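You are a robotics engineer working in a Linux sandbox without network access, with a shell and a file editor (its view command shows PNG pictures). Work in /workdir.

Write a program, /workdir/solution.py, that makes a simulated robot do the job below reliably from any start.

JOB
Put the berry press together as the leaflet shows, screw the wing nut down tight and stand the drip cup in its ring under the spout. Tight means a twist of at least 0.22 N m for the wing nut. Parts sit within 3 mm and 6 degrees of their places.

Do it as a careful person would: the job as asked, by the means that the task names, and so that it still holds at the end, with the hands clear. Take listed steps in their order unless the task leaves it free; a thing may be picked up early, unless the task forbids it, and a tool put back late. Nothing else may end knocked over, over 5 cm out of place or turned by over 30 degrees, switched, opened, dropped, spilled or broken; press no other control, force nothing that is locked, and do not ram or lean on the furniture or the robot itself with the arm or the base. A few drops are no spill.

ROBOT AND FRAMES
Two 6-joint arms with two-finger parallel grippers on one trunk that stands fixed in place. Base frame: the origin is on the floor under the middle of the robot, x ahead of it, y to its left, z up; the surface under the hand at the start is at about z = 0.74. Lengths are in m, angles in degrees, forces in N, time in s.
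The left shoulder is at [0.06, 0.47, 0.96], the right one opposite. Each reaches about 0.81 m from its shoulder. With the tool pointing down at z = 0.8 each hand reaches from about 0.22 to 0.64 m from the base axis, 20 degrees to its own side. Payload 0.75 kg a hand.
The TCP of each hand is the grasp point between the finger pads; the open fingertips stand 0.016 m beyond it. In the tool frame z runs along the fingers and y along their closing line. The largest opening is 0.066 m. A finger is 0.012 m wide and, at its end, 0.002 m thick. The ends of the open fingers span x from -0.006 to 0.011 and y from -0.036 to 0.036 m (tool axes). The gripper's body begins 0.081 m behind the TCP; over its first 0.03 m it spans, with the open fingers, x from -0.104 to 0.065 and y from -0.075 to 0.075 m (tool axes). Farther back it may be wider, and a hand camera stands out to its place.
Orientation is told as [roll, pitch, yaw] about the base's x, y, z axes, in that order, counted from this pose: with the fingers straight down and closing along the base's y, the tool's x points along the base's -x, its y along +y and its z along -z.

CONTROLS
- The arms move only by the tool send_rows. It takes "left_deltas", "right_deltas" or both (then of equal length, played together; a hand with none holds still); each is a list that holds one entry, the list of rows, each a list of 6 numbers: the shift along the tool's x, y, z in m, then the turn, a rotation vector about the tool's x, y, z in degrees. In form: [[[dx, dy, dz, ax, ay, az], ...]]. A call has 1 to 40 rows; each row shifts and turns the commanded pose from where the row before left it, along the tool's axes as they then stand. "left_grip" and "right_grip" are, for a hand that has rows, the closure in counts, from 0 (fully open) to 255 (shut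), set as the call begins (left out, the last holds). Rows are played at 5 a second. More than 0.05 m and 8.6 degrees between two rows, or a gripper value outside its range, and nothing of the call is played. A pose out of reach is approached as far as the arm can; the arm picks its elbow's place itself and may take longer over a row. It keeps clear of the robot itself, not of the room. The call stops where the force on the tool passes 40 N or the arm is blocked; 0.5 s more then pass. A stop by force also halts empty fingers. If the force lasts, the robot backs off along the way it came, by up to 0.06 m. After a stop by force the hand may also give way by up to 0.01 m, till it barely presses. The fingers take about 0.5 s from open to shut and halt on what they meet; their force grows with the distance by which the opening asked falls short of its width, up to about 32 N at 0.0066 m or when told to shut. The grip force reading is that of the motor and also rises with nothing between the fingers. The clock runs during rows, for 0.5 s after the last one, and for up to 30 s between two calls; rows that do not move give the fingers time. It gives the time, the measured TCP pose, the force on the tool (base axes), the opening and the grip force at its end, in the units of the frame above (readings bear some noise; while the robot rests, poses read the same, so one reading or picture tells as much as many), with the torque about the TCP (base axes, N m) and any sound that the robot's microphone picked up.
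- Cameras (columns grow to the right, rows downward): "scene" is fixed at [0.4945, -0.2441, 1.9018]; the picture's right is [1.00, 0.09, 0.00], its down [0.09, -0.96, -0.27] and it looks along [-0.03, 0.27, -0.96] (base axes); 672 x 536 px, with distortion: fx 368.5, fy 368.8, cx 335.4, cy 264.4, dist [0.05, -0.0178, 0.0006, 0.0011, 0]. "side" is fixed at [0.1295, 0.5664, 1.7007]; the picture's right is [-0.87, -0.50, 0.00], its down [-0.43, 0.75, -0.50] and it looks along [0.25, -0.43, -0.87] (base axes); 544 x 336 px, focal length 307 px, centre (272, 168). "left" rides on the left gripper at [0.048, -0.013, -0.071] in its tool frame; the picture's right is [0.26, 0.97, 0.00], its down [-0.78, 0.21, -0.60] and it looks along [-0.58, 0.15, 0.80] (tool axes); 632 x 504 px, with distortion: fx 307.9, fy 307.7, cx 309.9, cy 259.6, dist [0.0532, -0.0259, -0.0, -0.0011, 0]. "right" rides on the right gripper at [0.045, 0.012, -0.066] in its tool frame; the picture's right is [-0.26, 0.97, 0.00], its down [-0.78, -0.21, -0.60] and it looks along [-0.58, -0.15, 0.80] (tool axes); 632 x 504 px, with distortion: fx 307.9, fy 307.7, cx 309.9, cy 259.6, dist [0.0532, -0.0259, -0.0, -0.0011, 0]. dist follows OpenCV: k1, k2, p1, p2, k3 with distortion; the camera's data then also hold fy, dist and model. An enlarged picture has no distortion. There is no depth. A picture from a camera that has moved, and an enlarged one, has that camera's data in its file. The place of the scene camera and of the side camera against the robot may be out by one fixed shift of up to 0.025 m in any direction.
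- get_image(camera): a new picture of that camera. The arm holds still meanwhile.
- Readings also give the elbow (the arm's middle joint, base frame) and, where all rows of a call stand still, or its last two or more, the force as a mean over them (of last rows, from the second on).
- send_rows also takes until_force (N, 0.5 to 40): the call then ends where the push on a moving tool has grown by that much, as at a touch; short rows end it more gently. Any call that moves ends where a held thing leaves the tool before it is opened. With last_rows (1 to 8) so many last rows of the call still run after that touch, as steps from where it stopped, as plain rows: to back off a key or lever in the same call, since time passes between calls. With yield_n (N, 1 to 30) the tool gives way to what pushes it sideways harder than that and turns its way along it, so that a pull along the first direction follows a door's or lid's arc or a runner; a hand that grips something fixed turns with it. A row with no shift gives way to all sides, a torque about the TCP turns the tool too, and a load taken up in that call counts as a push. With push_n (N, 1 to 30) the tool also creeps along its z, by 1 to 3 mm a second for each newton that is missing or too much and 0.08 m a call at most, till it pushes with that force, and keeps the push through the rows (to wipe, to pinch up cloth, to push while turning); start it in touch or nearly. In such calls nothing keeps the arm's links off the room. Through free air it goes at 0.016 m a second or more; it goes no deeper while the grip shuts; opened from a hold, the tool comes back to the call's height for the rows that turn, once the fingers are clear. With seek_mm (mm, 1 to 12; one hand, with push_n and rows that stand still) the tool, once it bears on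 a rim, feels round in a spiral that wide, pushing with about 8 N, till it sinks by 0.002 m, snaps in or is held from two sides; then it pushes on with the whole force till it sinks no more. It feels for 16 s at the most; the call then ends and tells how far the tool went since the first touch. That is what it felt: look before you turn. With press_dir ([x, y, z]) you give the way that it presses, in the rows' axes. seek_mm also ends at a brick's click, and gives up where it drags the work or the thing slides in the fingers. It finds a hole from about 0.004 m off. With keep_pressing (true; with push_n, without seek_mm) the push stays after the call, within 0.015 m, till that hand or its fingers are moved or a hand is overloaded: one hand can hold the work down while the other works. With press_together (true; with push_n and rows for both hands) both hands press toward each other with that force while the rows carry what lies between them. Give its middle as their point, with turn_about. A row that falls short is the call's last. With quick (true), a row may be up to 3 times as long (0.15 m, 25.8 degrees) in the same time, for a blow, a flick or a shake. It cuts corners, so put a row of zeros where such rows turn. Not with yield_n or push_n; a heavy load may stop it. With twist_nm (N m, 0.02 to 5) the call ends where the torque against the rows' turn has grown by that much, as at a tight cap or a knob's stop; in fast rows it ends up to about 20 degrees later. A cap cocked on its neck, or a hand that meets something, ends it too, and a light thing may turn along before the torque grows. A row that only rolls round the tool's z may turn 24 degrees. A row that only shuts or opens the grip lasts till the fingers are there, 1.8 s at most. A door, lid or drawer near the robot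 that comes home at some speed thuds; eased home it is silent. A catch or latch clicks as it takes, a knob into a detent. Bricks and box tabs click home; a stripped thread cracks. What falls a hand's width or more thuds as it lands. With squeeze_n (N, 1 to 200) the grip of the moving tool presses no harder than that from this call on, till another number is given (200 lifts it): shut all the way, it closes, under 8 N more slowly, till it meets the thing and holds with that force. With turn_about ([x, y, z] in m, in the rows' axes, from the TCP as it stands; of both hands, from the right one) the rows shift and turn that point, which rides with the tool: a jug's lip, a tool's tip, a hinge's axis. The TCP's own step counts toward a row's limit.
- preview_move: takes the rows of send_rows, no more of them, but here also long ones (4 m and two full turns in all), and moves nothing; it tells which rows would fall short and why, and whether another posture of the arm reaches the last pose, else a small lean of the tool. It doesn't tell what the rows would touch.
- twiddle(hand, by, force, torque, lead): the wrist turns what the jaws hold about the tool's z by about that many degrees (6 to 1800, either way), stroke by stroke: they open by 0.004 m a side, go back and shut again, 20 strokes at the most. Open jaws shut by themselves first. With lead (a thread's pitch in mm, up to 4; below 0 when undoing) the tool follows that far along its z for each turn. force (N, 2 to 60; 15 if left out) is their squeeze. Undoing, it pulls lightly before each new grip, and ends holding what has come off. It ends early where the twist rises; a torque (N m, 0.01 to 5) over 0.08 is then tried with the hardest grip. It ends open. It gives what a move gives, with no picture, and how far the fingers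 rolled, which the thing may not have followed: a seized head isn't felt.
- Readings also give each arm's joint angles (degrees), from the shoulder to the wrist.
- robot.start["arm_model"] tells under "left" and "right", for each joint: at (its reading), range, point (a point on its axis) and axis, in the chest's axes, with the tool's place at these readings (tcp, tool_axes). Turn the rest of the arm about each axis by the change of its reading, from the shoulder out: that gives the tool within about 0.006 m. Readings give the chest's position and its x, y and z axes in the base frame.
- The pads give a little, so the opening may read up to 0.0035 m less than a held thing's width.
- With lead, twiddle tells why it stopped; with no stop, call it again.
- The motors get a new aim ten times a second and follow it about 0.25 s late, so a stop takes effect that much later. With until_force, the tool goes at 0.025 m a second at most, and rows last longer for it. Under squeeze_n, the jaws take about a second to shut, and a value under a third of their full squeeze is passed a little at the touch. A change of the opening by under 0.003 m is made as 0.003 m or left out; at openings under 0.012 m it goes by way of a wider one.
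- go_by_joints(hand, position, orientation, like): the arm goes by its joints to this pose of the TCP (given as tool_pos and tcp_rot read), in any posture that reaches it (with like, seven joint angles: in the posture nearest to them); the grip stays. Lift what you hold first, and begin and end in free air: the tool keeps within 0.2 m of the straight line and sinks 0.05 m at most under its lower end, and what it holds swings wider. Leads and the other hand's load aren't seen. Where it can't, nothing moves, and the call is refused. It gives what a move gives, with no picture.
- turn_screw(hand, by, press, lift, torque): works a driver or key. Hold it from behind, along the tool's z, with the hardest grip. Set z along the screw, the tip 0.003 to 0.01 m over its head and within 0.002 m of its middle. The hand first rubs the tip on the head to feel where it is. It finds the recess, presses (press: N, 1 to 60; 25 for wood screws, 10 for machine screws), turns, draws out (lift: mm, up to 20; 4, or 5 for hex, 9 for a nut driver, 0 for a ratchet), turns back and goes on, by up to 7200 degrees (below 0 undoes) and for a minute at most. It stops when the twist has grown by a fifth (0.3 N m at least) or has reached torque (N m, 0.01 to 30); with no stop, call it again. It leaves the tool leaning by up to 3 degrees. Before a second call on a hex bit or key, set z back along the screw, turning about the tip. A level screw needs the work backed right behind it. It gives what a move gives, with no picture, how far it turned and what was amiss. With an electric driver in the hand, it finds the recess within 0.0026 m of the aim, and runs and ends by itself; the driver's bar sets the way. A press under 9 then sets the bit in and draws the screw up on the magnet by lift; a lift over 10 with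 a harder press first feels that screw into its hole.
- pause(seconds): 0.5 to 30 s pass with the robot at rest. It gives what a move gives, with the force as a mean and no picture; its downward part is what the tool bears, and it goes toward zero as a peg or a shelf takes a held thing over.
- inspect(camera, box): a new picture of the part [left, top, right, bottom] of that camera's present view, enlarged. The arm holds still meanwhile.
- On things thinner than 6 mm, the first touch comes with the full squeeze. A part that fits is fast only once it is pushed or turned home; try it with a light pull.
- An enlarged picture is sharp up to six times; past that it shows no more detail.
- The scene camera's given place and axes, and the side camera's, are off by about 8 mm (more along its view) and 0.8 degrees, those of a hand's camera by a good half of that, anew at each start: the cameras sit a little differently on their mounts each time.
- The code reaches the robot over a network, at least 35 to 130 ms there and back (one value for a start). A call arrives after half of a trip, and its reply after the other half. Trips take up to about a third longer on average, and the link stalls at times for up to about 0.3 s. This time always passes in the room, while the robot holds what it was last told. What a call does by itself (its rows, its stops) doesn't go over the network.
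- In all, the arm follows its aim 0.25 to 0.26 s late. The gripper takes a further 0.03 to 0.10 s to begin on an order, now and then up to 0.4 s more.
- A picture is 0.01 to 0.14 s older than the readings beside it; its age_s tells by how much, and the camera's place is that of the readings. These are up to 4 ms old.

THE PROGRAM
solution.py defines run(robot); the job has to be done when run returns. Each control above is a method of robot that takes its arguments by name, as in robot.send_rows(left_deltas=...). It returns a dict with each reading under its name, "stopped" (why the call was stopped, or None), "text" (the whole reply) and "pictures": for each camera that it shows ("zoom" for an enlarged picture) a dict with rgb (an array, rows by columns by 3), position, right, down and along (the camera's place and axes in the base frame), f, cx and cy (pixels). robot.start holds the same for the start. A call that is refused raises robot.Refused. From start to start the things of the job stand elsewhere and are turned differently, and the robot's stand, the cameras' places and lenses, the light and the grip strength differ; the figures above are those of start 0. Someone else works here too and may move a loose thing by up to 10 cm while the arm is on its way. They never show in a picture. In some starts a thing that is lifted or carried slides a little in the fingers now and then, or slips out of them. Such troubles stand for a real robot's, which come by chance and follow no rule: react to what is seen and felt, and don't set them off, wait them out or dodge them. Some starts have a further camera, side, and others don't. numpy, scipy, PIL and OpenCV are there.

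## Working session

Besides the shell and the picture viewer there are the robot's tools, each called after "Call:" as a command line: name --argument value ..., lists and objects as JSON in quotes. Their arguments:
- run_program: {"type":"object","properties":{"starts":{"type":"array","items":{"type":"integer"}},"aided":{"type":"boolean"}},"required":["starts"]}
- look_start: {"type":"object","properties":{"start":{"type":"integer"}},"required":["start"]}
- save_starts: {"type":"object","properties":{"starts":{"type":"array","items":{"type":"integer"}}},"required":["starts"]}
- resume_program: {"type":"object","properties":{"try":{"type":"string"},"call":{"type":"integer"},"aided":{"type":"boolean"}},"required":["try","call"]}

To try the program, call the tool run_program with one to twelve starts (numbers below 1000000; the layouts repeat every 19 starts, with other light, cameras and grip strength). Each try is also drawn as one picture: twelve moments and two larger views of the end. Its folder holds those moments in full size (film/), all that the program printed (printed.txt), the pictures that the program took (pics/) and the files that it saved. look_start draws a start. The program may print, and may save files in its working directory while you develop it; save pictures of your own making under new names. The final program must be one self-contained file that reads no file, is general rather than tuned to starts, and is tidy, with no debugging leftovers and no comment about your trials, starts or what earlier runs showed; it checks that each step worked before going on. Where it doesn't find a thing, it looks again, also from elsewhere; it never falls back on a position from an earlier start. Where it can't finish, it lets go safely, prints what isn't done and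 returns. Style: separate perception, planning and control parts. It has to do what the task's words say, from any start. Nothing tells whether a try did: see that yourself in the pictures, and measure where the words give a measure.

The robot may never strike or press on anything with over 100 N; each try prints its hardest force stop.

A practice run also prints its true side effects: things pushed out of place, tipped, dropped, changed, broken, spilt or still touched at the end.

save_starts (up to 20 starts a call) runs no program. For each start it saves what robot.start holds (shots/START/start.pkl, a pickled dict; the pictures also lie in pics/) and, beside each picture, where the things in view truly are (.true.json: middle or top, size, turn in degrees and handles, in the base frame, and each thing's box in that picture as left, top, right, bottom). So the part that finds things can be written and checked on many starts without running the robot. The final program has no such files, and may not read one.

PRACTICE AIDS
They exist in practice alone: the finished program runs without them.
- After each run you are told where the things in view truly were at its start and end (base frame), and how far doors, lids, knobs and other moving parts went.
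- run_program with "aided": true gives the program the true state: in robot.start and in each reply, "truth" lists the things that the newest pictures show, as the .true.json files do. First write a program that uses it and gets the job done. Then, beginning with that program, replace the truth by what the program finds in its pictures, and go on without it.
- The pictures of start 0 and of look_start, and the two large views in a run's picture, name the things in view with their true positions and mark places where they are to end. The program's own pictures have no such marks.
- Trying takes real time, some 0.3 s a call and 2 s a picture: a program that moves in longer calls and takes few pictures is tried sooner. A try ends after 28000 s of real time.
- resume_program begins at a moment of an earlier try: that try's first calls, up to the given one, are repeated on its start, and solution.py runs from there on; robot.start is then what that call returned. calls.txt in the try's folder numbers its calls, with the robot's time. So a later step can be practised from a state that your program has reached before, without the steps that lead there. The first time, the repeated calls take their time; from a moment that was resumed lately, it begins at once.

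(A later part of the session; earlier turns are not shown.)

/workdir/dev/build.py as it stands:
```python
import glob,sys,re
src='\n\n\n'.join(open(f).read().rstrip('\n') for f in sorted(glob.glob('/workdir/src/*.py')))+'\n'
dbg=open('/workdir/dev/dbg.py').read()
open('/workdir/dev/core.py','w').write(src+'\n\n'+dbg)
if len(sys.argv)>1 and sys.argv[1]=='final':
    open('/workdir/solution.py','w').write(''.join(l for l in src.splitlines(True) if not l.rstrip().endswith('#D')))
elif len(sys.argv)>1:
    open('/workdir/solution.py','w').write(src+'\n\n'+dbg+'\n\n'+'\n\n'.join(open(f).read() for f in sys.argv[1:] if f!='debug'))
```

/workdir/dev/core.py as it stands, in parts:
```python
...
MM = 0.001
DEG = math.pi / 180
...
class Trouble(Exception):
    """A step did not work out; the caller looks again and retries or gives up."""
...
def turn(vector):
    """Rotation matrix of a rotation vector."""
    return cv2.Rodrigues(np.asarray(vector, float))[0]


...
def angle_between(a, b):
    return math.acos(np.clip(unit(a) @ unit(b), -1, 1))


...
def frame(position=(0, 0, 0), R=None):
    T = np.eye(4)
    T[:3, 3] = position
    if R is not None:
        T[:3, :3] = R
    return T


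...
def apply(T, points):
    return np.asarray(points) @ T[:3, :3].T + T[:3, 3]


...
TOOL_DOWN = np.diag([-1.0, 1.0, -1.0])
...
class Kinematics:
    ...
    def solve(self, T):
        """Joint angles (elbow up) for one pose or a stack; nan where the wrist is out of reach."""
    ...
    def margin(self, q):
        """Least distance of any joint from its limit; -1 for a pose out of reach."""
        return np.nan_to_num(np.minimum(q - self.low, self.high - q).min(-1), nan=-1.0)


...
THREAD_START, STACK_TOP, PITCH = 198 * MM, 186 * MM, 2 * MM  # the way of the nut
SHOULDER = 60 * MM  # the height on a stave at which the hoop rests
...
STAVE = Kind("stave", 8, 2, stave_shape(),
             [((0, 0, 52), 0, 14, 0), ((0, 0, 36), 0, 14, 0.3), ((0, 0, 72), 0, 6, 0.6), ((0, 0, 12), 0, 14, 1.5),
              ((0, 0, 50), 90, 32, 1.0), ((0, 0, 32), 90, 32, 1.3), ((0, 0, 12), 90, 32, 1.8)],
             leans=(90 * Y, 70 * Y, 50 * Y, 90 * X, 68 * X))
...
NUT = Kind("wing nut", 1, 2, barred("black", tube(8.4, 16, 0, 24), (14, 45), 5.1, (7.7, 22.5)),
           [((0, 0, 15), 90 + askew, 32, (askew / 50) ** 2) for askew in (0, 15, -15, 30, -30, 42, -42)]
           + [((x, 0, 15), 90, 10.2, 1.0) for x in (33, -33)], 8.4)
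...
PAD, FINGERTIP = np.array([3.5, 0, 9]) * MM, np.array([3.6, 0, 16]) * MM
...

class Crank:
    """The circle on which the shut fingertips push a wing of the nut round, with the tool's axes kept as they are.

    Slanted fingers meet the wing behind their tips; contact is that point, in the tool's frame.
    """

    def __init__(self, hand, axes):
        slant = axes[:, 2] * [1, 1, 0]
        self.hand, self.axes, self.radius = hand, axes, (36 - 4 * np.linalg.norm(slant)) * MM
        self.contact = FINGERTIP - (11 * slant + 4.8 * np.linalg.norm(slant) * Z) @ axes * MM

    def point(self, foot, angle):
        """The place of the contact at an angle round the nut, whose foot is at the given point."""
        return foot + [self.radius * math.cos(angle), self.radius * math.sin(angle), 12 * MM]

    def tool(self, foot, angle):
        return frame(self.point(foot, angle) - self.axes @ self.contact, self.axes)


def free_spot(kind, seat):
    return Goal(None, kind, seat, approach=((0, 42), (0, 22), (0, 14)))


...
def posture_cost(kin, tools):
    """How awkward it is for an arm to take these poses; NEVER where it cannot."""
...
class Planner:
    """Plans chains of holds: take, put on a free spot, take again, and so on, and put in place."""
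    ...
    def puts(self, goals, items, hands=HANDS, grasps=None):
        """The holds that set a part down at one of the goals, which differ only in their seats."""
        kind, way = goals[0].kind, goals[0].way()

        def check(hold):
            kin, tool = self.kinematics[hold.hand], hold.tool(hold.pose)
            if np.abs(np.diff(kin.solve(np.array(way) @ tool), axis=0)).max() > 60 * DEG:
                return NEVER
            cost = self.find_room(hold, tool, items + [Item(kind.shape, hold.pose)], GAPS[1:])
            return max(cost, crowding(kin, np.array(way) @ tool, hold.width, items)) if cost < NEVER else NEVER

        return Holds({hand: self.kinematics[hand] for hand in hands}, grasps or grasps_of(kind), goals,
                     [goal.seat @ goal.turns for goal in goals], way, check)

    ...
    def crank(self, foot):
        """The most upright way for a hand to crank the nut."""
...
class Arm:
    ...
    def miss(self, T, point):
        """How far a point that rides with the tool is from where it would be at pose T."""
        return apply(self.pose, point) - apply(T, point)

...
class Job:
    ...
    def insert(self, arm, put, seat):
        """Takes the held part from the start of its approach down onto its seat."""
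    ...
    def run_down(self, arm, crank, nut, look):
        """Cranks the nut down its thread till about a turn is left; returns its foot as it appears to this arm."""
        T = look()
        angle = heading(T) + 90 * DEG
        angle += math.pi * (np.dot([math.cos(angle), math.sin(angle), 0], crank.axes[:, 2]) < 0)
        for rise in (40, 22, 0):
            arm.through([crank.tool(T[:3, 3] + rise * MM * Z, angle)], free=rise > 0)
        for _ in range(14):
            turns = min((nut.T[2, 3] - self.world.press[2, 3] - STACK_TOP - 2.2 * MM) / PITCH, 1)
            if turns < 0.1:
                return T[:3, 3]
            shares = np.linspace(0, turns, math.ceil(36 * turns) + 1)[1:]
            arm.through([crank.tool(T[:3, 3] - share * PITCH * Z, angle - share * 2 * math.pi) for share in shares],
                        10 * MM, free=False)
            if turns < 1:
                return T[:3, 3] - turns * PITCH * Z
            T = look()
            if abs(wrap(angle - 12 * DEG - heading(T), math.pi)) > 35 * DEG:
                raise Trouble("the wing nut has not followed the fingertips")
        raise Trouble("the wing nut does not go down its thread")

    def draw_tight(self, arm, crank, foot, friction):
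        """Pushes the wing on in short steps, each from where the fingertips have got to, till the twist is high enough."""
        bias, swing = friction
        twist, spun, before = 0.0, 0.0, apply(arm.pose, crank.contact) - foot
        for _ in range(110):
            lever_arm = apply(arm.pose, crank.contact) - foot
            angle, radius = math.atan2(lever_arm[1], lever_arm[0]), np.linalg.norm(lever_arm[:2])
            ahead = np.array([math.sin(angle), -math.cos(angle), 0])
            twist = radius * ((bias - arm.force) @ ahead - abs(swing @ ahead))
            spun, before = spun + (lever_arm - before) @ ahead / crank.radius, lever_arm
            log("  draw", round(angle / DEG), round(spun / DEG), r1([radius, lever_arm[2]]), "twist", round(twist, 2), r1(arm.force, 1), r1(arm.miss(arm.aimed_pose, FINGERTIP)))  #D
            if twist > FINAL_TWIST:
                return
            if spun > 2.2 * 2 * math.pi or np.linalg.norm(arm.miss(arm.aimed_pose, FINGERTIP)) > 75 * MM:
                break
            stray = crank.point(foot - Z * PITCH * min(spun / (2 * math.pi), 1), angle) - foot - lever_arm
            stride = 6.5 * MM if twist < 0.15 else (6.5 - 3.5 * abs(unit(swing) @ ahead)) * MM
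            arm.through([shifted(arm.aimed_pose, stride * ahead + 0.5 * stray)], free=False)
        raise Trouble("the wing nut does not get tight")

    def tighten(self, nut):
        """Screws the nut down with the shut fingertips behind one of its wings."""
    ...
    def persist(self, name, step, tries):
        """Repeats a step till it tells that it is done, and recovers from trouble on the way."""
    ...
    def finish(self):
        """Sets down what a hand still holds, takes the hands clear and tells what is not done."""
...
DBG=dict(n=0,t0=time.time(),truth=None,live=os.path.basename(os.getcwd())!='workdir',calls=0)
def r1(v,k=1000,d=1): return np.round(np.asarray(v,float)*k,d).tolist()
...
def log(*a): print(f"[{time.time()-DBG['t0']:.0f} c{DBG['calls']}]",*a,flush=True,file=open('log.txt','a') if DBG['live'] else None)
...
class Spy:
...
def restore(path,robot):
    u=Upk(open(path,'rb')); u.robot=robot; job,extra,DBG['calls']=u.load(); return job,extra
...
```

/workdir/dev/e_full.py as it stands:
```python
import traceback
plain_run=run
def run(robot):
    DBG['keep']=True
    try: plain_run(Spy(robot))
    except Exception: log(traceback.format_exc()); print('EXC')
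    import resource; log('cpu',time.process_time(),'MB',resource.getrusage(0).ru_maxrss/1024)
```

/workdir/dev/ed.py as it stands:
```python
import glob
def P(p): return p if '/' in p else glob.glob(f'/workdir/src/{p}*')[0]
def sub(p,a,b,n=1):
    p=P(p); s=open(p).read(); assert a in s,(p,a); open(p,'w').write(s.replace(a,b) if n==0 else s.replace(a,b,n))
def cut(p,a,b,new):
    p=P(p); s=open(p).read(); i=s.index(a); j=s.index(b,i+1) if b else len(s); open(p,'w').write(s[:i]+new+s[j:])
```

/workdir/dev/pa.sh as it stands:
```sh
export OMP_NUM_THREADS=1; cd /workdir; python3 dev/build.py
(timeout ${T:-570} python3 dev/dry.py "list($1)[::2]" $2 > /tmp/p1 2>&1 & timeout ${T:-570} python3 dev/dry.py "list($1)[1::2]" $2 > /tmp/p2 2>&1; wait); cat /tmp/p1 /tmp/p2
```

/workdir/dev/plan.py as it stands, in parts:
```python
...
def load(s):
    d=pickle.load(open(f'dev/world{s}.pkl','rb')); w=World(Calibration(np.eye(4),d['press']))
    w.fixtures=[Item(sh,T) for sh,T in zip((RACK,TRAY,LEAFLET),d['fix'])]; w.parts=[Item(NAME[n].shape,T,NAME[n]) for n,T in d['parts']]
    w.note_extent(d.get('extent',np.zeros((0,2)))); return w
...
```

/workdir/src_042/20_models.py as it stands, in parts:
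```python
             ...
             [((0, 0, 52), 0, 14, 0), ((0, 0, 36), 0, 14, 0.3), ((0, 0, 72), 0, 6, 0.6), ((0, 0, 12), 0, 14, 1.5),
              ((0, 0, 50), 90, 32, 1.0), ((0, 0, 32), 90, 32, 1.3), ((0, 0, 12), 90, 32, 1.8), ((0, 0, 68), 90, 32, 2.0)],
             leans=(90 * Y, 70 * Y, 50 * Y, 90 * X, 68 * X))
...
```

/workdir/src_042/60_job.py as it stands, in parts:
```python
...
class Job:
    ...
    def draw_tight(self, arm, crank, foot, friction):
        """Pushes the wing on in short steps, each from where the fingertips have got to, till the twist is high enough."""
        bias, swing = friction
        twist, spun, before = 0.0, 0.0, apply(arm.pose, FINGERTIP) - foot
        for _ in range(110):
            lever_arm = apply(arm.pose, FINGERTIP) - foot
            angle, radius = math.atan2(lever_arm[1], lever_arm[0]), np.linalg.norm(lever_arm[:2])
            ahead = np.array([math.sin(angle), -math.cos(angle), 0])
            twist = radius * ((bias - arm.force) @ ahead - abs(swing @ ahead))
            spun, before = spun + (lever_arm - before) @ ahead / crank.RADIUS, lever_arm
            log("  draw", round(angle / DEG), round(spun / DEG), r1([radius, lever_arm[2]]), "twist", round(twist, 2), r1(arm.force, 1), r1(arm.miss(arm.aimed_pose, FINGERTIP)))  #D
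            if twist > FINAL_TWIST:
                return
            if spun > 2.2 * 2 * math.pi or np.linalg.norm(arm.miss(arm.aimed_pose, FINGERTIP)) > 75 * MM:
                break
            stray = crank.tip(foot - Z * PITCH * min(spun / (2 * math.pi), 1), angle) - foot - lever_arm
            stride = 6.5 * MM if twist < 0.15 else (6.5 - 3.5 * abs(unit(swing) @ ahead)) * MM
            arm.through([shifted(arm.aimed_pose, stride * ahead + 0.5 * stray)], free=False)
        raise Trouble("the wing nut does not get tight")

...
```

```bash
cd /workdir; export OMP_NUM_THREADS=1; cat > /tmp/e.py <<'E'
import sys; sys.path.insert(0,'dev')
from ed import *
sub('20','((0, 0, 12), 90, 32, 1.8)],','((0, 0, 12), 90, 32, 1.8), ((0, 0, 68), 90, 32, 2.0)],')
sub('42','''            if np.abs(np.diff(kin.solve(np.array(way) @ tool), axis=0)).max() > 60 * DEG:
''','''            wobbly = kind is STAVE and hold.width > 20 * MM and apply(hold.grasp, PAD)[2] > SHOULDER
            if wobbly and hold.site.in_press or np.abs(np.diff(kin.solve(np.array(way) @ tool), axis=0)).max() > 60 * DEG:
''')
sub('42','''"""The holds that set a part down at one of the goals, which differ only in their seats."""''','''"""The holds that set a part down at one of the goals, which differ only in their seats.

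        A stave that is held by the narrow edges of its tenon is too wobbly for its pocket.
        """''')
E
python3 /tmp/e.py; T=280 bash dev/pa.sh "range(19)" 4.5 > /tmp/after.txt; diff <(sed -E 's/ [0-9]+s( |$)/ /' /tmp/before.txt) <(sed -E 's/ [0-9]+s( |$)/ /' /tmp/after.txt) | cut -c1-260
cat > dev/e_tight.py <<'E'
import traceback
def run(robot):
    DBG['keep']=False
    job,ex=restore('/workdir/runs/043_start46/ck0905_nut_on.pkl',Spy(robot))
    try:
        goal=[g for g in job.goals if g.kind is NUT][0]
        job.persist("tightening", functools.partial(job.tighten, goal.part), 5)
        goal=job.goals[-1]; job.persist(goal.name, functools.partial(job.advance, goal), 20); job.finish()
    except Exception: log(traceback.format_exc()); print('EXC')
E
python3 dev/build.py dev/e_tight.py
```

```text
7,8c7
< 10 ok moves 17 
<    stave at[50,24]:l 3.3 w32z68 t-7 sk-39 o66 > S4:l 4.7 w32z68 t68 o41 up 
---
> 10 ok moves 18
```

Call:
resume_program --try "043_start46" --call 905

```text
start 46: the program ran to its end; ended at 1931 s after 158 calls; force stops 0; side effects: none; picture: runs/046_start46/film.png
truly, at the start (base frame, m): sieve disc middle [0.505, -0.533, 0.751], turned 7.0 degrees; basket stave middle [0.461, 0.484, 0.779], turned 6.0 degrees; basket stave middle [0.42, 0.516, 0.779], turned -73.0 degrees; basket stave middle [0.369, 0.016, 0.779], turned -166.0 degrees; basket stave middle [0.398, -0.049, 0.779], turned -8.0 degrees; basket stave middle [0.531, 0.192, 0.787], turned -150.0 degrees; basket stave middle [0.443, 0.303, 0.787], turned -4.0 degrees; basket stave middle [0.713, 0.118, 0.779], turned -28.0 degrees; basket stave middle [0.507, 0.326, 0.787], turned 113.0 degrees; steel hoop middle [0.656, 0.275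, 0.76], turned -11.0 degrees; press plate middle [0.46, -0.344, 0.778], turned -173.0 degrees; spacer block middle [0.59, -0.288, 0.753], turned 49.0 degrees; spacer block middle [0.448, -0.24, 0.753], turned 31.0 degrees; thrust washer middle [0.548, -0.4, 0.76], turned -90.0 degrees; drip cup middle [0.635, -0.43, 0.765], turned -29.0 degrees; wing nut middle [0.692, -0.247, 0.76], turned -144.0 degrees
truly, at the end (base frame, m): sieve disc middle [0.538, 0.02, 0.825], turned -69.0 degrees; basket stave middle [0.577, 0.059, 0.853], turned -135.0 degrees; basket stave middle [0.593, 0.02, 0.853], turned 0.0 degrees; basket stave middle [0.5, 0.059, 0.853], turned 135.0 degrees; basket stave middle [0.577, -0.019, 0.853], turned -45.0 degrees; basket stave middle [0.483, 0.02, 0.853], turned 180.0 degrees; basket stave middle [0.538, -0.035, 0.853], turned 91.0 degrees; basket stave middle [0.538, 0.075, 0.853], turned 90.0 degrees; basket stave middle [0.499, -0.019, 0.853], turned -135.0 degrees; steel hoop middle [0.538, 0.02, 0.881], turned -90.0 degrees; press plate middle [0.538, 0.02, 0.866], turned 7.0 degrees; spacer block middle [0.538, 0.02, 0.912], turned 36.0 degrees; spacer block middle [0.538, 0.019, 0.901], turned 152.0 degrees; thrust washer middle [0.538, 0.02, 0.922], turned 61.0 degrees; drip cup middle [0.537, -0.115, 0.775], turned 32.0 degrees; wing nut middle [0.538, 0.02, 0.938], turned -168.0 degrees
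tightening: the wing nut does not get tight
The press is together, the nut is tight, the cup is in its ring.
```

```bash
cd /workdir; cut -c1-200 runs/046_start46/log.txt | grep -v "lower \[\| press "
```

```text
[798 c916] friction [[13.0, -13.2, 0.6], [-12.0, 12.0, -3.0], [-11.8, 12.5, -4.5], [13.4, -14.0, 2.1], [13.3, -14.2, 1.2]]
[799 c917] nut 0.83 0.63 [-0.1, 0.6, 199.5]mm [-0.4, 0.6, 134.8]deg 44.9 [0.23, 0.1, 0.16] None
[811 c922] nut 0.84 0.52 [0.4, 1.5, 198.1]mm [0.1, 0.0, 39.7]deg -50.2 [0.1, 0.08, 0.05] None
[824 c924] nut 0.82 0.54 [0.6, 1.4, 196.2]mm [0.1, 0.0, 41.5]deg -48.4 [0.1, 0.07, 0.05] None
[834 c926] nut 0.83 0.54 [0.4, 1.3, 194.2]mm [0.0, 0.0, 41.9]deg -48.0 [0.1, 0.07, 0.05] None
[845 c928] nut 0.78 0.55 [0.4, 1.2, 192.3]mm [0.1, 0.1, 41.6]deg -48.3 [0.11, 0.07, 0.06] None
[857 c930] nut 0.77 0.54 [0.5, 1.4, 190.0]mm [0.2, -0.0, 42.3]deg -47.7 [0.1, 0.08, 0.05] None
[867 c931]   draw -7 0 [35.9, 15.7] twist -0.05 [-10.1, 10.7, -1.2] [3.9, 5.4, 3.8]
[869 c932]   draw -14 8 [36.2, 14.8] twist 0.02 [-9.2, 12.0, -0.8] [5.5, 7.1, 4.7]
[870 c933]   draw -22 16 [36.6, 15.0] twist -0.01 [-8.2, 10.4, 0.3] [7.4, 8.5, 6.3]
[872 c934]   draw -31 26 [36.1, 15.2] twist 0.04 [-9.8, 12.3, -0.5] [8.5, 9.0, 8.0]
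[874 c935]   draw -36 31 [37.0, 14.3] twist -0.04 [8.1, -3.6, 9.3] [12.0, 10.7, 8.9]
[876 c936]   draw -47 44 [35.5, 14.5] twist 0.09 [12.1, -9.2, 2.2] [11.4, 10.4, 10.4]
[879 c937]   draw -54 51 [34.6, 14.4] twist 0.09 [12.6, -8.9, 3.4] [13.3, 12.1, 11.6]
[881 c938]   draw -59 56 [33.6, 14.3] twist 0.07 [12.0, -8.0, 3.6] [15.9, 14.5, 12.8]
[883 c939]   draw -64 61 [33.1, 13.8] twist 0.05 [12.1, -7.8, 3.5] [18.8, 16.8, 13.6]
[886 c940]   draw -71 68 [32.7, 13.6] twist 0.02 [11.3, -6.0, 4.5] [20.9, 18.6, 14.6]
[888 c941]   draw -107 102 [53.7, 10.5] twist -0.58 [4.6, -5.5, 1.3] [0.3, 0.2, 12.5]
[890 c942]   draw -117 118 [51.2, 10.9] twist -0.56 [4.7, -7.0, 0.5] [-4.1, -5.8, 12.4]
[893 c943]   draw -126 132 [48.6, 12.0] twist -0.02 [11.0, -16.5, 1.7] [-7.7, -10.6, 13.3]
[894 c944]   draw -134 143 [46.8, 13.0] twist 0.04 [10.8, -17.9, 1.3] [-11.0, -15.0, 14.7]
[896 c945]   draw -141 153 [45.8, 14.8] twist 0.13 [11.5, -19.2, 3.1] [-14.2, -19.7, 17.5]
[897 c946]   draw -147 162 [45.4, 16.7] twist 0.25 [11.1, -22.0, 4.3] [-17.7, -24.4, 21.3]
[899 c947]   draw -148 162 [45.3, 17.1] twist 0.26 [12.1, -21.7, 4.5] [-21.3, -30.0, 24.5]
[900 c948]   draw -148 163 [45.2, 17.2] twist 0.26 [10.5, -22.7, 5.4] [-25.1, -35.3, 27.7]
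[902 c949]   draw -149 165 [45.5, 17.3] twist 0.29 [10.7, -23.2, 6.9] [-29.2, -40.7, 30.9]
[903 c950]   draw -150 166 [45.4, 17.4] twist 0.38 [9.3, -26.0, 7.1] [-33.2, -45.8, 34.1]
[905 c951]   draw -151 167 [45.4, 17.4] twist 0.39 [9.6, -26.0, 7.6] [-37.3, -51.2, 37.3]
[906 c952]   draw -151 167 [45.2, 17.4] twist 0.13 [5.0, -22.0, 9.3] [-41.1, -56.7, 40.5]
[910 c954] TROUBLE tightening the wing nut does not get tight
[924 c973] follow 0.8 [0.0, 0.1, 0.0]mm [0.0, -0.0, -0.1]deg
[925 c973] survey [] 16
[933 c981] friction [[13.0, -13.2, 0.2], [-11.0, 12.0, -2.8], [-11.4, 11.0, -2.9], [14.9, -14.4, 1.2], [12.8, -13.2, 1.6]]
[934 c982] nut 0.82 0.48 [-0.3, -0.7, 187.2]mm [-0.2, -0.4, 104.5]deg 14.5 [0.2, 0.15, 0.16] None
[936 c985]   draw -76 0 [32.2, 13.5] twist -0.26 [2.1, -0.8, 3.8] [-0.3, 0.9, 1.5]
[937 c986]   draw -83 7 [32.7, 11.8] twist -0.05 [12.1, -12.0, 0.6] [1.7, 1.7, 0.6]
[938 c987]   draw -99 23 [35.3, 7.7] twist -0.1 [11.1, -12.7, -1.2] [-1.3, 0.3, -3.7]
[939 c988]   draw -108 33 [34.3, 10.4] twist -0.11 [10.8, -12.4, -1.1] [-0.3, 0.5, -3.0]
[939 c989]   draw -120 44 [34.6, 11.4] twist -0.11 [10.8, -12.5, -0.2] [-0.6, 0.4, -2.8]
[940 c990]   draw -129 54 [35.0, 12.9] twist -0.14 [9.5, -12.6, -1.4] [-0.3, -0.4, -1.5]
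[942 c991]   draw -139 65 [36.0, 15.5] twist -0.13 [10.1, -12.2, -0.4] [-1.1, -1.6, 1.8]
[943 c992]   draw -147 73 [36.9, 17.9] twist -0.04 [11.1, -14.4, 0.1] [-1.6, -4.1, 6.2]
[945 c993]   draw -154 81 [39.1, 19.7] twist 0.01 [12.4, -14.8, 1.0] [-3.8, -7.7, 11.3]
[947 c994]   draw -159 87 [40.9, 21.8] twist -0.07 [9.5, -13.7, 3.7] [-6.7, -12.4, 17.5]
[949 c995]   draw -162 90 [43.6, 23.6] twist -0.06 [7.6, -14.5, 6.6] [-11.3, -18.6, 24.6]
[950 c996]   draw 153 144 [30.2, 12.3] twist -0.16 [-0.2, -0.8, 2.3] [0.4, 0.9, 19.3]
[951 c997]   draw 148 149 [33.7, 5.0] twist -0.1 [3.7, -3.7, 1.3] [-2.7, -1.2, 12.3]
[951 c998]   draw 134 162 [34.6, 3.3] twist 0.02 [4.7, -5.4, -0.6] [-2.1, 0.1, 7.5]
[952 c999]   draw 123 174 [33.8, 8.1] twist -0.12 [-1.5, 2.9, -3.8] [-1.4, -0.3, 8.4]
[952 c1000]   draw 114 183 [34.5, 4.7] twist -0.05 [-7.5, 6.9, 0.2] [-2.7, -0.4, 3.5]
[953 c1001]   draw 102 196 [35.3, 7.2] twist -0.07 [-8.3, 6.7, -0.3] [-2.0, 0.6, 2.9]
[953 c1002]   draw 93 205 [33.6, 8.3] twist -0.11 [-7.8, 7.4, -0.4] [-3.1, -0.7, 2.1]
[954 c1003]   draw 80 218 [34.6, 9.4] twist -0.14 [-7.6, 7.9, -0.4] [-2.2, -0.2, 1.9]
[954 c1004]   draw 69 229 [34.2, 10.6] twist -0.12 [-9.2, 6.8, -1.2] [-2.1, -0.6, 2.5]
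[954 c1005]   draw 59 240 [33.6, 10.5] twist -0.15 [-8.6, 7.2, -0.2] [-2.7, -1.0, 2.3]
[955 c1006]   draw 46 252 [34.4, 10.3] twist -0.16 [-8.6, 7.7, -0.4] [-1.8, -1.3, 2.0]
[956 c1007]   draw 39 260 [40.5, 8.9] twist -0.13 [-9.4, 8.9, -0.6] [1.8, 4.2, 0.4]
[958 c1008]   draw 34 266 [44.6, 9.5] twist 0.14 [-12.1, 14.6, 0.3] [6.1, 11.0, 0.2]
[960 c1009]   draw 32 269 [44.9, 9.5] twist 0.61 [-20.4, 21.9, 3.0] [8.4, 18.4, -0.5]
[964 c1012] nut 0.79 0.32 [-0.7, -0.4, 187.7]mm [-0.4, 0.2, 102.5]deg 12.6 [0.36, 0.19, 0.37] None
[977 c1031] follow 0.8 [0.3, 0.2, 0.0]mm [0.0, -0.0, -0.2]deg
[979 c1031] survey [] 16
[979 c1031] ===== at[63,-43]:r 0.3 w54z24 t-11 o66 > drip :r 0.4 w54z24 t-10 o66
[984 c1034] see drip cup 0.98 0.86 [-2.8, -3.5, 2.4]mm [-0.9, -0.7, 0.2]deg
[984 c1034] chain at[63,-43]:r 0.3 w54z24 t-12 o66 > drip :r 0.4 w54z24 t-10 o66
[986 c1037] see drip cup 0.87 0.87 [-0.8, 0.4, 0.5]mm [0.4, 0.5, 0.2]deg
[988 c1040] at part [0.2, 0.6, 0.8]
[990 c1042] closed [51.9, 54.0]
[998 c1047] held 0.75 0.77 [-0.3, -0.3, 0.2]mm [0.3, -0.2, -0.1]deg [0.11, 0.08, 0.08]
[998 c1047] slip [0.1, -1.2, 0.1]mm [0.1, -0.3, 0.2]deg
[1002 c1050] held 0.66 0.72 [-0.1, -0.3, 0.2]mm [0.2, -0.1, -0.1]deg [0.09, 0.09, 0.09]
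[1005 c1053] try 0 [0.7, 0.4, 6.2]mm [0.1, 0.0, 0.5]deg
[1009 c1056] in 0 [-0.4, 0.3, -1.3]mm [0.2, 0.2, 0.0]deg
[1011 c1057] down [-0.4, 0.3, -1.3]mm [0.2, 0.2, 0.0]deg
[1013 c1060] seated 0.95 0.94 0.74 [-1.2, -1.3, -0.3]mm [0.4, -0.0, 0.0]deg
```

```bash
cd /workdir; cat > /tmp/st.py <<'E'
import glob,re,numpy as np
for d in sorted(glob.glob('/workdir/runs/0*_start*')):
    if int(d.split('/')[-1][:3])<29: continue
    try: L=[l for l in open(d+'/log.txt') if '  draw ' in l]
    except: continue
    if not L: continue
    R=np.array([[float(x) for x in re.findall(r'-?\d+\.?\d*',l.split('draw')[1])] for l in L])
    lag=np.linalg.norm(R[:,8:11],axis=1); s=int(d.split('start')[1])
    print(d[-11:],'L',s%19,len(L),'ang',R[-1,0],'r',R[:,2].min(),R[:,2].max(),'z',R[:,3].min(),R[:,3].max(),'end r,z',R[-1,2:4],'tw',R[-3:,4],'lag',lag.max().round(),R[-1,8:11])
E
python3 /tmp/st.py
```

```text
029_start23 L 4 39 ang 19.0 r 35.1 39.9 z 9.6 12.9 end r,z [39.2  9.7] tw [0.28 0.33 0.43] lag 8.0 [-1.9  7.3 -2. ]
029_start33 L 14 40 ang -112.0 r 32.2 39.4 z 8.9 13.8 end r,z [32.2 10.1] tw [0.29 0.37 0.46] lag 25.0 [22.4 11.3 -0. ]
029_start35 L 16 55 ang -27.0 r 35.9 39.7 z 9.5 12.7 end r,z [38.8  9.5] tw [0.27 0.39 0.45] lag 50.0 [29.2 40.7  0.4]
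030_start24 L 5 42 ang -55.0 r 33.0 38.8 z 9.7 13.1 end r,z [34.6 10.8] tw [0.34 0.31 0.4 ] lag 50.0 [32.2 38.2  2.9]
030_start38 L 0 50 ang -110.0 r 33.8 46.7 z 9.9 14.2 end r,z [45.5 14.2] tw [0.31 0.12 0.58] lag 70.0 [50.3 21.1 16.5]
030_start41 L 3 33 ang -125.0 r 34.2 39.1 z 10.1 12.7 end r,z [34.2 12.2] tw [0.31 0.37 0.44] lag 19.0 [17.9  4.   3.7]
032_start25 L 6 21 ang -169.0 r 37.1 41.1 z 10.5 15.8 end r,z [39.7 15.8] tw [0.34 0.32 0.43] lag 27.0 [ -2.4 -20.4  18.1]
032_start26 L 7 52 ang 59.0 r 34.8 39.7 z 9.7 15.3 end r,z [38.2 12.6] tw [0.33 0.36 0.42] lag 67.0 [-49.6  42.8   4.2]
032_start27 L 8 50 ang -103.0 r 36.1 53.7 z 4.3 15.4 end r,z [39.2 15.4] tw [0.32 0.26 0.41] lag 42.0 [11.1  1.6 22.2]
032_start29 L 10 41 ang -150.0 r 36.5 40.1 z 9.1 15.2 end r,z [37.1 15.2] tw [0.32 0.39 0.5 ] lag 22.0 [ 9.5 -9.9 17.5]
032_start47 L 9 131 ang 59.0 r 34.8 40.8 z 8.9 13.2 end r,z [39.4 12.3] tw [0.3  0.37 0.46] lag 73.0 [-48.9  54.    2.3]
034_start30 L 11 46 ang 23.0 r 32.9 40.9 z 8.9 12.9 end r,z [36.1 12. ] tw [0.39 0.38 0.54] lag 75.0 [-42.6  62.    5. ]
034_start32 L 13 28 ang -130.0 r 31.0 39.2 z 9.1 13.9 end r,z [34.1 13.9] tw [0.36 0.36 0.49] lag 21.0 [17.8  3.  10.1]
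034_start34 L 15 56 ang -131.0 r 30.2 39.9 z 8.8 14.1 end r,z [36.9 11.5] tw [0.27 0.31 0.43] lag 50.0 [ 36.7 -31.2  11.9]
034_start36 L 17 40 ang 42.0 r 29.3 41.1 z 10.3 15.5 end r,z [37.1 10.9] tw [0.33 0.4  0.42] lag 61.0 [-39.   46.1   6.8]
037_start31 L 12 33 ang -124.0 r 33.2 40.7 z 9.6 15.1 end r,z [40.1 15.1] tw [0.21 0.31 0.44] lag 24.0 [17.   2.5  8. ]
037_start42 L 4 28 ang -109.0 r 31.9 40.4 z 10.8 12.8 end r,z [31.9 12. ] tw [0.36 0.37 0.43] lag 36.0 [31.3 18.   3.5]
037_start43 L 5 132 ang -40.0 r 34.7 39.6 z 8.6 13.3 end r,z [36.6 10.2] tw [0.33 0.37 0.42] lag 47.0 [28.1 37.9  0.2]
037_start44 L 6 30 ang -147.0 r 32.2 39.7 z 9.5 15.3 end r,z [36.9 15.3] tw [0.27 0.33 0.41] lag 18.0 [ 9.4 -6.9 13.3]
037_start45 L 7 28 ang 59.0 r 35.6 39.2 z 10.3 15.6 end r,z [38.6 12.1] tw [0.28 0.31 0.41] lag 65.0 [-49.7  40.9   7.9]
043_start46 L 8 40 ang 26.0 r 34.4 58.0 z 4.6 15.6 end r,z [47.1  9.1] tw [0.34 0.13 0.61] lag 40.0 [23.1 33.  -3.1]
043_start48 L 10 47 ang -46.0 r 34.0 40.1 z 8.6 12.9 end r,z [36.7 11.4] tw [0.36 0.38 0.44] lag 64.0 [45.  44.5  6.5]
043_start49 L 11 42 ang 25.0 r 33.9 39.4 z 9.6 13.2 end r,z [34.9 10.9] tw [0.35 0.39 0.44] lag 64.0 [-38.1  51.    0. ]
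043_start50 L 12 32 ang -110.0 r 32.2 39.8 z 8.9 14.6 end r,z [32.2 11.6] tw [0.33 0.38 0.47] lag 29.0 [25.7 12.5  2.6]
043_start51 L 13 41 ang -151.0 r 33.8 40.0 z 9.6 15.0 end r,z [37.2 15. ] tw [0.27 0.35 0.42] lag 20.0 [10.4 -7.2 14.9]
046_start46 L 8 47 ang 32.0 r 30.2 53.7 z 3.3 23.6 end r,z [44.9  9.5] tw [-0.13  0.14  0.61] lag 81.0 [ 8.4 18.4 -0.5]
```

```bash
cd /workdir; export OMP_NUM_THREADS=1; cat > /tmp/e.py <<'E'
import sys; sys.path.insert(0,'dev')
from ed import *
cut('40','class Crank:','def free_spot','''class Crank:
    """The circle on which the shut fingertips push a wing of the nut round, with the tool's axes kept as they are.

    Slanted fingers meet the wing behind their tips, at the contact, and go higher where they lean over the hub.
    """

    RADIUS, LEVEL = 35 * MM, 12 * MM

    def __init__(self, hand, axes):
        self.hand, self.axes, self.slant = hand, axes, axes[:, 2] * [1, 1, 0]
        self.contact = FINGERTIP - (11 * self.slant + 4.8 * np.linalg.norm(self.slant) * Z) @ axes * MM

    def point(self, foot, angle):
        """The place of the contact at an angle round the nut, whose foot is at the given point."""
        outward = np.array([math.cos(angle), math.sin(angle), 0])
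        return foot + self.RADIUS * outward + (self.LEVEL + 4.5 * MM * self.slant @ outward) * Z

    def tool(self, foot, angle):
        return frame(self.point(foot, angle) - self.axes @ self.contact, self.axes)


''')
sub('60','crank.radius','crank.RADIUS')
sub('60','''        angle += math.pi * (np.dot([math.cos(angle), math.sin(angle), 0], crank.axes[:, 2]) < 0)
''','''        angle += math.pi * (len(self.troubles) + (np.dot([math.cos(angle), math.sin(angle), 0], crank.slant) < 0))
''')
sub('60','''"""Cranks the nut down its thread till about a turn is left; returns its foot as it appears to this arm."""''','''"""Cranks the nut down its thread till about a turn is left; returns its foot as it appears to this arm.

        The fingertips begin on the far side, and after each trouble behind the other wing.
        """''')
sub('60','''            if spun > 2.2 * 2 * math.pi or np.linalg.norm(arm.miss(arm.aimed_pose, FINGERTIP)) > 75 * MM:
                break
            stray = crank.point(foot - Z * PITCH * min(spun / (2 * math.pi), 1), angle) - foot - lever_arm
''','''            stray = crank.point(foot - Z * PITCH * min(spun / (2 * math.pi), 1), angle) - foot - lever_arm
            if stray[2] < -6 * MM:
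                raise Trouble("the fingertips ride up on the wing nut")
            if spun > 2.2 * 2 * math.pi or np.linalg.norm(arm.miss(arm.aimed_pose, FINGERTIP)) > 88 * MM:
                break
''')
E
python3 /tmp/e.py; python3 dev/build.py dev/e_tight.py; cat > /tmp/st.py <<'E'
import glob,re,numpy as np
for d in sorted(glob.glob('/workdir/runs/0*_start*')):
    if int(d.split('/')[-1][:3])<29: continue
    try: L=[l for l in open(d+'/log.txt') if '  draw ' in l]
    except: continue
    if not L: continue
    R=np.array([[float(x) for x in re.findall(r'-?\d+\.?\d*',l.split('draw')[1])] for l in L])
    e=R[:,3]-(12-2*np.minimum(R[:,1]/360,1)); print(d[-11:],int(d.split('start')[1])%19,e.max().round(1),end=' | ')
E
python3 /tmp/st.py
```

```text
029_start23 4 1.1 | 029_start33 14 1.8 | 029_start35 16 1.2 | 030_start24 5 1.5 | 030_start38 0 4.2 | 030_start41 3 1.8 | 032_start25 6 4.7 | 032_start26 7 3.3 | 032_start27 8 5.4 | 032_start29 10 5.2 | 032_start47 9 1.5 | 034_start30 11 1.9 | 034_start32 13 3.2 | 034_start34 15 2.1 | 034_start36 17 3.5 | 037_start31 12 4.6 | 037_start42 4 1.2 | 037_start43 5 1.3 | 037_start44 6 4.8 | 037_start45 7 3.6 | 043_start46 8 4.0 | 043_start48 10 1.4 | 043_start49 11 1.5 | 043_start50 12 2.6 | 043_start51 13 5.0 | 046_start46 8 12.1 | 
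```

Call:
resume_program --try "043_start46" --call 905

```text
start 46: the program ran to its end; ended at 1902 s after 136 calls; force stops 0; side effects: none; picture: runs/047_start46/film.png
truly, at the start (base frame, m): sieve disc middle [0.505, -0.533, 0.751], turned 7.0 degrees; basket stave middle [0.461, 0.484, 0.779], turned 6.0 degrees; basket stave middle [0.42, 0.516, 0.779], turned -73.0 degrees; basket stave middle [0.369, 0.016, 0.779], turned -166.0 degrees; basket stave middle [0.398, -0.049, 0.779], turned -8.0 degrees; basket stave middle [0.531, 0.192, 0.787], turned -150.0 degrees; basket stave middle [0.443, 0.303, 0.787], turned -4.0 degrees; basket stave middle [0.713, 0.118, 0.779], turned -28.0 degrees; basket stave middle [0.507, 0.326, 0.787], turned 113.0 degrees; steel hoop middle [0.656, 0.275, 0.76], turned -11.0 degrees; press plate middle [0.46, -0.344, 0.778], turned -173.0 degrees; spacer block middle [0.59, -0.288, 0.753], turned 49.0 degrees; spacer block middle [0.448, -0.24, 0.753], turned 31.0 degrees; thrust washer middle [0.548, -0.4, 0.76], turned -90.0 degrees; drip cup middle [0.635, -0.43, 0.765], turned -29.0 degrees; wing nut middle [0.692, -0.247, 0.76], turned -144.0 degrees
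truly, at the end (base frame, m): basket stave middle [0.577, 0.059, 0.853], turned -135.0 degrees; basket stave middle [0.593, 0.02, 0.853], turned 0.0 degrees; basket stave middle [0.499, 0.059, 0.853], turned 135.0 degrees; basket stave middle [0.577, -0.019, 0.853], turned -45.0 degrees; basket stave middle [0.483, 0.02, 0.853], turned -180.0 degrees; basket stave middle [0.538, -0.035, 0.853], turned 91.0 degrees; basket stave middle [0.538, 0.075, 0.853], turned 90.0 degrees; basket stave middle [0.499, -0.019, 0.853], turned -135.0 degrees; steel hoop middle [0.538, 0.02, 0.881], turned -90.0 degrees; press plate middle [0.538, 0.02, 0.866], turned 7.0 degrees; spacer block middle [0.538, 0.02, 0.912], turned 36.0 degrees; spacer block middle [0.538, 0.019, 0.901], turned 152.0 degrees; thrust washer middle [0.538, 0.02, 0.922], turned 61.0 degrees; drip cup middle [0.537, -0.114, 0.775], turned 32.0 degrees; wing nut middle [0.538, 0.02, 0.938], turned -164.0 degrees
tightening: the fingertips ride up on the wing nut
The press is together, the nut is tight, the cup is in its ring.
```

```bash
cd /workdir; cut -c1-200 runs/047_start46/log.txt | grep -v "lower \[\| press " | sed '/survey \[\] 16/{/=====/q}' | head -90
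```

```text
[12 c916] friction [[12.6, -13.6, 1.3], [-11.9, 10.9, -2.8], [-12.7, 12.0, -3.7], [14.1, -14.6, 1.6], [13.3, -14.0, 1.3]]
[13 c917] nut 0.84 0.51 [-0.0, 0.5, 199.6]mm [-0.7, 0.6, 134.5]deg 44.6 [0.23, 0.11, 0.17] None
[24 c922] nut 0.78 0.53 [0.5, 1.4, 198.1]mm [0.3, -0.2, 39.4]deg -50.5 [0.11, 0.08, 0.06] None
[37 c924] nut 0.8 0.52 [0.4, 1.3, 196.2]mm [0.1, -0.2, 40.6]deg -49.3 [0.11, 0.07, 0.06] None
[48 c926] nut 0.77 0.51 [0.4, 1.4, 194.2]mm [0.1, -0.1, 38.6]deg -51.3 [0.12, 0.08, 0.06] None
[59 c928] nut 0.75 0.52 [0.5, 1.4, 192.2]mm [0.1, -0.2, 40.6]deg -49.3 [0.12, 0.08, 0.06] None
[70 c930] nut 0.74 0.53 [0.5, 1.1, 190.2]mm [0.0, -0.1, 40.5]deg -49.4 [0.12, 0.08, 0.06] None
[81 c931]   draw -32 0 [35.5, 20.2] twist 0.01 [-9.4, 10.0, -0.4] [3.3, 3.8, 5.1]
[83 c932]   draw -40 8 [35.7, 20.2] twist 0.07 [-8.6, 11.1, 1.1] [4.4, 5.2, 7.6]
[85 c933]   draw -45 13 [37.1, 19.6] twist 0.1 [4.9, -1.8, 8.0] [7.7, 6.7, 9.7]
[87 c934]   draw -56 25 [36.1, 19.2] twist 0.05 [12.4, -9.7, 3.7] [7.0, 6.8, 11.5]
[89 c935]   draw -63 31 [36.0, 19.1] twist 0.02 [11.7, -9.5, 4.2] [9.0, 8.0, 13.6]
[91 c936]   draw -70 39 [35.6, 19.1] twist -0.03 [10.5, -8.3, 5.2] [10.6, 9.0, 15.7]
[94 c937]   draw -78 47 [35.0, 18.9] twist -0.04 [11.1, -7.6, 4.6] [12.1, 10.2, 17.8]
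[96 c938]   draw -85 54 [34.6, 18.8] twist -0.06 [11.2, -5.7, 6.4] [14.3, 11.4, 19.9]
[98 c939]   draw -92 61 [34.2, 18.4] twist -0.11 [10.7, -6.0, 6.4] [16.2, 12.5, 22.0]
[101 c940]   draw -100 69 [33.6, 18.4] twist -0.19 [9.5, -5.7, 6.3] [18.1, 13.8, 24.4]
[103 c941]   draw -112 80 [36.6, 18.2] twist -0.28 [9.1, -5.2, 7.5] [16.9, 12.4, 26.6]
[106 c942]   draw -121 89 [37.1, 18.1] twist -0.27 [9.8, -6.5, 9.0] [17.3, 11.4, 29.3]
[107 c943]   draw -128 97 [37.1, 18.0] twist -0.2 [11.9, -7.8, 9.5] [18.3, 9.9, 32.3]
[110 c945] TROUBLE tightening the fingertips ride up on the wing nut
[122 c964] follow 0.82 [0.1, 0.0, 0.0]mm [0.0, -0.0, -0.1]deg
[124 c964] survey [] 16
[131 c972] friction [[13.6, -13.5, 0.1], [-10.7, 11.6, -2.3], [-11.9, 11.8, -3.5], [13.8, -14.6, 0.9], [13.9, -13.4, 0.5]]
[132 c973] nut 0.83 0.43 [0.2, 0.6, 187.9]mm [-0.7, 0.4, 125.5]deg 35.6 [0.23, 0.13, 0.19] None
[134 c976]   draw 126 0 [35.8, 9.5] twist -0.09 [0.2, 0.0, 2.7] [-0.6, 0.6, 0.7]
[135 c977]   draw 116 10 [35.9, 8.7] twist -0.03 [-7.5, 5.9, -0.3] [-0.6, 0.4, 0.2]
[135 c978]   draw 105 21 [35.4, 9.4] twist -0.09 [-7.4, 6.6, -0.7] [-0.2, -0.1, 0.7]
[135 c979]   draw 95 31 [36.1, 9.1] twist -0.08 [-8.5, 6.7, -0.4] [-1.0, 0.1, 0.5]
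[136 c980]   draw 84 42 [36.0, 9.4] twist -0.12 [-8.5, 6.4, -0.9] [-0.6, -0.1, 0.7]
[136 c981]   draw 74 53 [36.3, 9.3] twist -0.19 [-7.5, 6.4, -0.7] [-0.3, 0.1, 0.4]
[137 c982]   draw 64 63 [38.9, 9.5] twist -0.1 [-10.3, 7.9, -0.6] [0.8, 2.6, 0.1]
[139 c983]   draw 54 74 [47.3, 7.4] twist 0.01 [-11.0, 12.4, -0.4] [6.5, 10.7, -2.8]
[140 c984]   draw 46 85 [47.0, 9.9] twist 0.11 [-12.0, 14.3, -1.1] [9.9, 15.0, -2.2]
[141 c985]   draw 39 94 [45.9, 9.7] twist 0.31 [-15.6, 16.8, 0.4] [12.2, 19.1, -3.3]
[143 c986]   draw 37 97 [45.5, 10.0] twist 0.35 [-15.5, 18.2, 1.0] [15.3, 23.4, -4.1]
[144 c987]   draw 35 99 [45.5, 9.9] twist 0.52 [-18.0, 21.1, -0.1] [18.5, 27.8, -5.2]
[147 c990] nut 0.79 0.24 [-0.4, -0.3, 188.7]mm [-1.3, 1.2, 105.1]deg 15.2 [0.44, 0.25, 0.47] None
[160 c1009] follow 0.8 [0.1, 0.0, 0.0]mm [0.0, -0.0, -0.1]deg
[161 c1009] survey [] 16
[161 c1009] ===== at[63,-43]:r 0.3 w54z24 t-11 o66 > drip :r 0.4 w54z24 t-10 o66
[165 c1012] see drip cup 0.97 0.87 [-3.1, -3.5, 2.4]mm [-0.9, -0.6, 0.0]deg
[165 c1012] chain at[63,-43]:r 0.3 w54z24 t-12 o66 > drip :r 0.4 w54z24 t-10 o66
[167 c1015] see drip cup 0.88 0.87 [-0.4, 0.3, 0.4]mm [0.5, 0.4, 0.2]deg
[169 c1018] at part [0.3, 0.5, 0.2]
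[170 c1020] closed [51.5, 54.0]
[177 c1025] held 0.78 0.79 [0.1, -0.0, 0.4]mm [-0.1, -0.4, 0.0]deg [0.1, 0.07, 0.08]
[177 c1025] slip [0.0, -2.5, 0.2]mm [-0.1, -0.0, 0.1]deg
[180 c1028] held 0.66 0.73 [-0.1, -0.2, 0.2]mm [0.3, -0.0, -0.1]deg [0.09, 0.08, 0.1]
[183 c1031] try 0 [-0.6, -0.9, 6.0]mm [-0.2, 0.3, 0.2]deg
[186 c1034] in 0 [-0.5, -0.4, -1.3]mm [-0.3, 0.3, 0.1]deg
[188 c1035] down [-0.6, -0.4, -1.3]mm [-0.3, 0.4, 0.1]deg
[190 c1038] seated 0.96 0.96 0.74 [-0.9, -0.8, -0.3]mm [0.4, 0.0, -0.0]deg
```

```bash
cd /workdir; export OMP_NUM_THREADS=1; cat > /tmp/ck.py <<'E'
import sys; sys.path.insert(0,'/workdir/dev')
from plan import *
for s in (8,0,7):
    w=load(s); p=Planner(w,KIN); foot=apply(w.press,THREAD_START*Z); c=p.crank(foot); print(s,c.hand,round(angle_between(c.axes[:,2],-Z)/DEG))
    kin=KIN[c.hand]
    for tilt in range(10,55,5):
        facing = math.atan2(*(foot - kin.shoulder)[1::-1])
        crank = Crank(c.hand, turn(Z * facing) @ turn(-Y * tilt * DEG) @ TOOL_DOWN); o=[]
        for ups in ((-14,0),(40,)):
            tools = np.array([crank.tool(foot + Z * up * MM, angle * DEG) for up in ups for angle in range(0, 360, 30)])
            q=kin.solve(tools); o.append((round(posture_cost(kin,tools).max(),2),r1([((q[:,2]-kin.bend)).min(),q[:,4].min(),q[:,4].max(),kin.margin(q).min()],1/DEG,0)))
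        print('  ',tilt,o)
E
python3 dev/build.py; python3 /tmp/ck.py
```

```text
8 left 45
   10 [(np.float64(inf), [nan, nan, nan, -57.0]), (np.float64(inf), [nan, nan, nan, -57.0])]
   15 [(np.float64(inf), [nan, nan, nan, -57.0]), (np.float64(inf), [nan, nan, nan, -57.0])]
   20 [(np.float64(inf), [nan, nan, nan, -57.0]), (np.float64(inf), [nan, nan, nan, -57.0])]
   25 [(np.float64(inf), [nan, nan, nan, -57.0]), (np.float64(inf), [nan, nan, nan, -57.0])]
   30 [(np.float64(inf), [nan, nan, nan, -57.0]), (np.float64(inf), [nan, nan, nan, -57.0])]
   35 [(np.float64(inf), [12.0, 43.0, 66.0, 4.0]), (np.float64(inf), [nan, nan, nan, -57.0])]
   40 [(np.float64(0.54), [29.0, 34.0, 51.0, 21.0]), (np.float64(1.3), [18.0, 43.0, 61.0, 10.0])]
   45 [(np.float64(0.15), [40.0, 25.0, 40.0, 17.0]), (np.float64(0.39), [32.0, 34.0, 48.0, 24.0])]
   50 [(np.float64(0.54), [47.0, 17.0, 30.0, 9.0]), (np.float64(0.15), [42.0, 25.0, 37.0, 17.0])]
0 left 30
   10 [(np.float64(inf), [nan, nan, nan, -57.0]), (np.float64(inf), [nan, nan, nan, -57.0])]
   15 [(np.float64(inf), [nan, nan, nan, -57.0]), (np.float64(inf), [nan, nan, nan, -57.0])]
   20 [(np.float64(0.66), [27.0, 59.0, 76.0, 19.0]), (np.float64(inf), [11.0, 68.0, 88.0, 3.0])]
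   25 [(np.float64(0.15), [39.0, 51.0, 65.0, 30.0]), (np.float64(0.52), [30.0, 60.0, 73.0, 22.0])]
   30 [(np.float64(0.0), [48.0, 42.0, 55.0, 34.0]), (np.float64(0.11), [41.0, 52.0, 63.0, 33.0])]
   35 [(np.float64(0.0), [56.0, 34.0, 46.0, 26.0]), (np.float64(0.0), [49.0, 43.0, 53.0, 35.0])]
   40 [(np.float64(0.13), [62.0, 26.0, 37.0, 18.0]), (np.float64(0.0), [57.0, 35.0, 44.0, 27.0])]
   45 [(np.float64(0.49), [68.0, 18.0, 28.0, 10.0]), (np.float64(0.11), [63.0, 27.0, 35.0, 19.0])]
   50 [(np.float64(inf), [73.0, 9.0, 20.0, 1.0]), (np.float64(0.44), [69.0, 19.0, 26.0, 11.0])]
7 right 20
   10 [(np.float64(0.64), [28.0, 70.0, 86.0, 20.0]), (np.float64(inf), [10.0, 79.0, 99.0, 2.0])]
   15 [(np.float64(0.15), [39.0, 62.0, 76.0, 31.0]), (np.float64(0.55), [29.0, 71.0, 84.0, 21.0])]
   20 [(np.float64(0.0), [48.0, 54.0, 67.0, 36.0]), (np.float64(0.12), [40.0, 64.0, 74.0, 32.0])]
   25 [(np.float64(0.0), [56.0, 46.0, 58.0, 38.0]), (np.float64(0.0), [49.0, 56.0, 65.0, 40.0])]
   30 [(np.float64(0.0), [63.0, 39.0, 49.0, 31.0]), (np.float64(0.0), [57.0, 48.0, 56.0, 40.0])]
   35 [(np.float64(0.03), [69.0, 31.0, 41.0, 23.0]), (np.float64(0.0), [63.0, 40.0, 47.0, 32.0])]
   40 [(np.float64(0.25), [74.0, 23.0, 32.0, 15.0]), (np.float64(0.01), [69.0, 32.0, 39.0, 24.0])]
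   45 [(np.float64(0.68), [79.0, 14.0, 24.0, 6.0]), (np.float64(0.19), [75.0, 24.0, 31.0, 16.0])]
   50 [(np.float64(inf), [84.0, 6.0, 15.0, -2.0]), (np.float64(0.58), [80.0, 16.0, 22.0, 8.0])]
```

```bash
cd /workdir; export OMP_NUM_THREADS=1; cat > /tmp/e.py <<'E'
import sys; sys.path.insert(0,'dev')
from ed import *
sub('60','''            if stray[2] < -6 * MM:
                raise Trouble("the fingertips ride up on the wing nut")
            if spun > 2.2 * 2 * math.pi or np.linalg.norm(arm.miss(arm.aimed_pose, FINGERTIP)) > 88 * MM:
''','''            lag = arm.miss(arm.aimed_pose, FINGERTIP)
            if stray[2] < -7 * MM or lag[2] > 26 * MM:
                raise Trouble("the fingertips ride up on the wing nut")
            if spun > 2.2 * 2 * math.pi or np.linalg.norm(lag) > 88 * MM:
''')
E
python3 /tmp/e.py; python3 dev/build.py dev/e_full.py; rm -rf src_047; cp -r src src_047; df -h . | tail -1; cat dev/stat.py
```

```text
/dev/vda        252G   11G   71G  13% /
import sys,glob,re,collections
S=collections.defaultdict(list)
for pat in sys.argv[1:]:
  for f in sorted(glob.glob(f'runs/{pat}*/log.txt')):
    key=None;n=0
    for l in open(f):
        m=re.search(r'\] (chain|anew) (.*)',l)
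        if m:
            hs=m.group(2).split(' > '); h=hs[1] if m.group(1)=='chain' and len(hs)>1 else hs[0]
            g=re.search(r'w(\d+)z(\d+) t(-?\d+)',h)
            if g:
                nm=h.split(':')[0]; t=abs(int(g.group(3)))
                key=('S w'+g.group(1)+(' top' if int(g.group(2))>60 else '') if re.match(r'S\d',nm) else nm)+(' t>35' if t>35 else '')
        if '] try ' in l: n+=1
        if '] in ' in l or 'does not go in' in l: S[key].append(n if '] in ' in l else -n); n=0
for k in sorted(S,key=str): print(k,len(S[k]),dict(sorted(collections.Counter(S[k]).items())))
```

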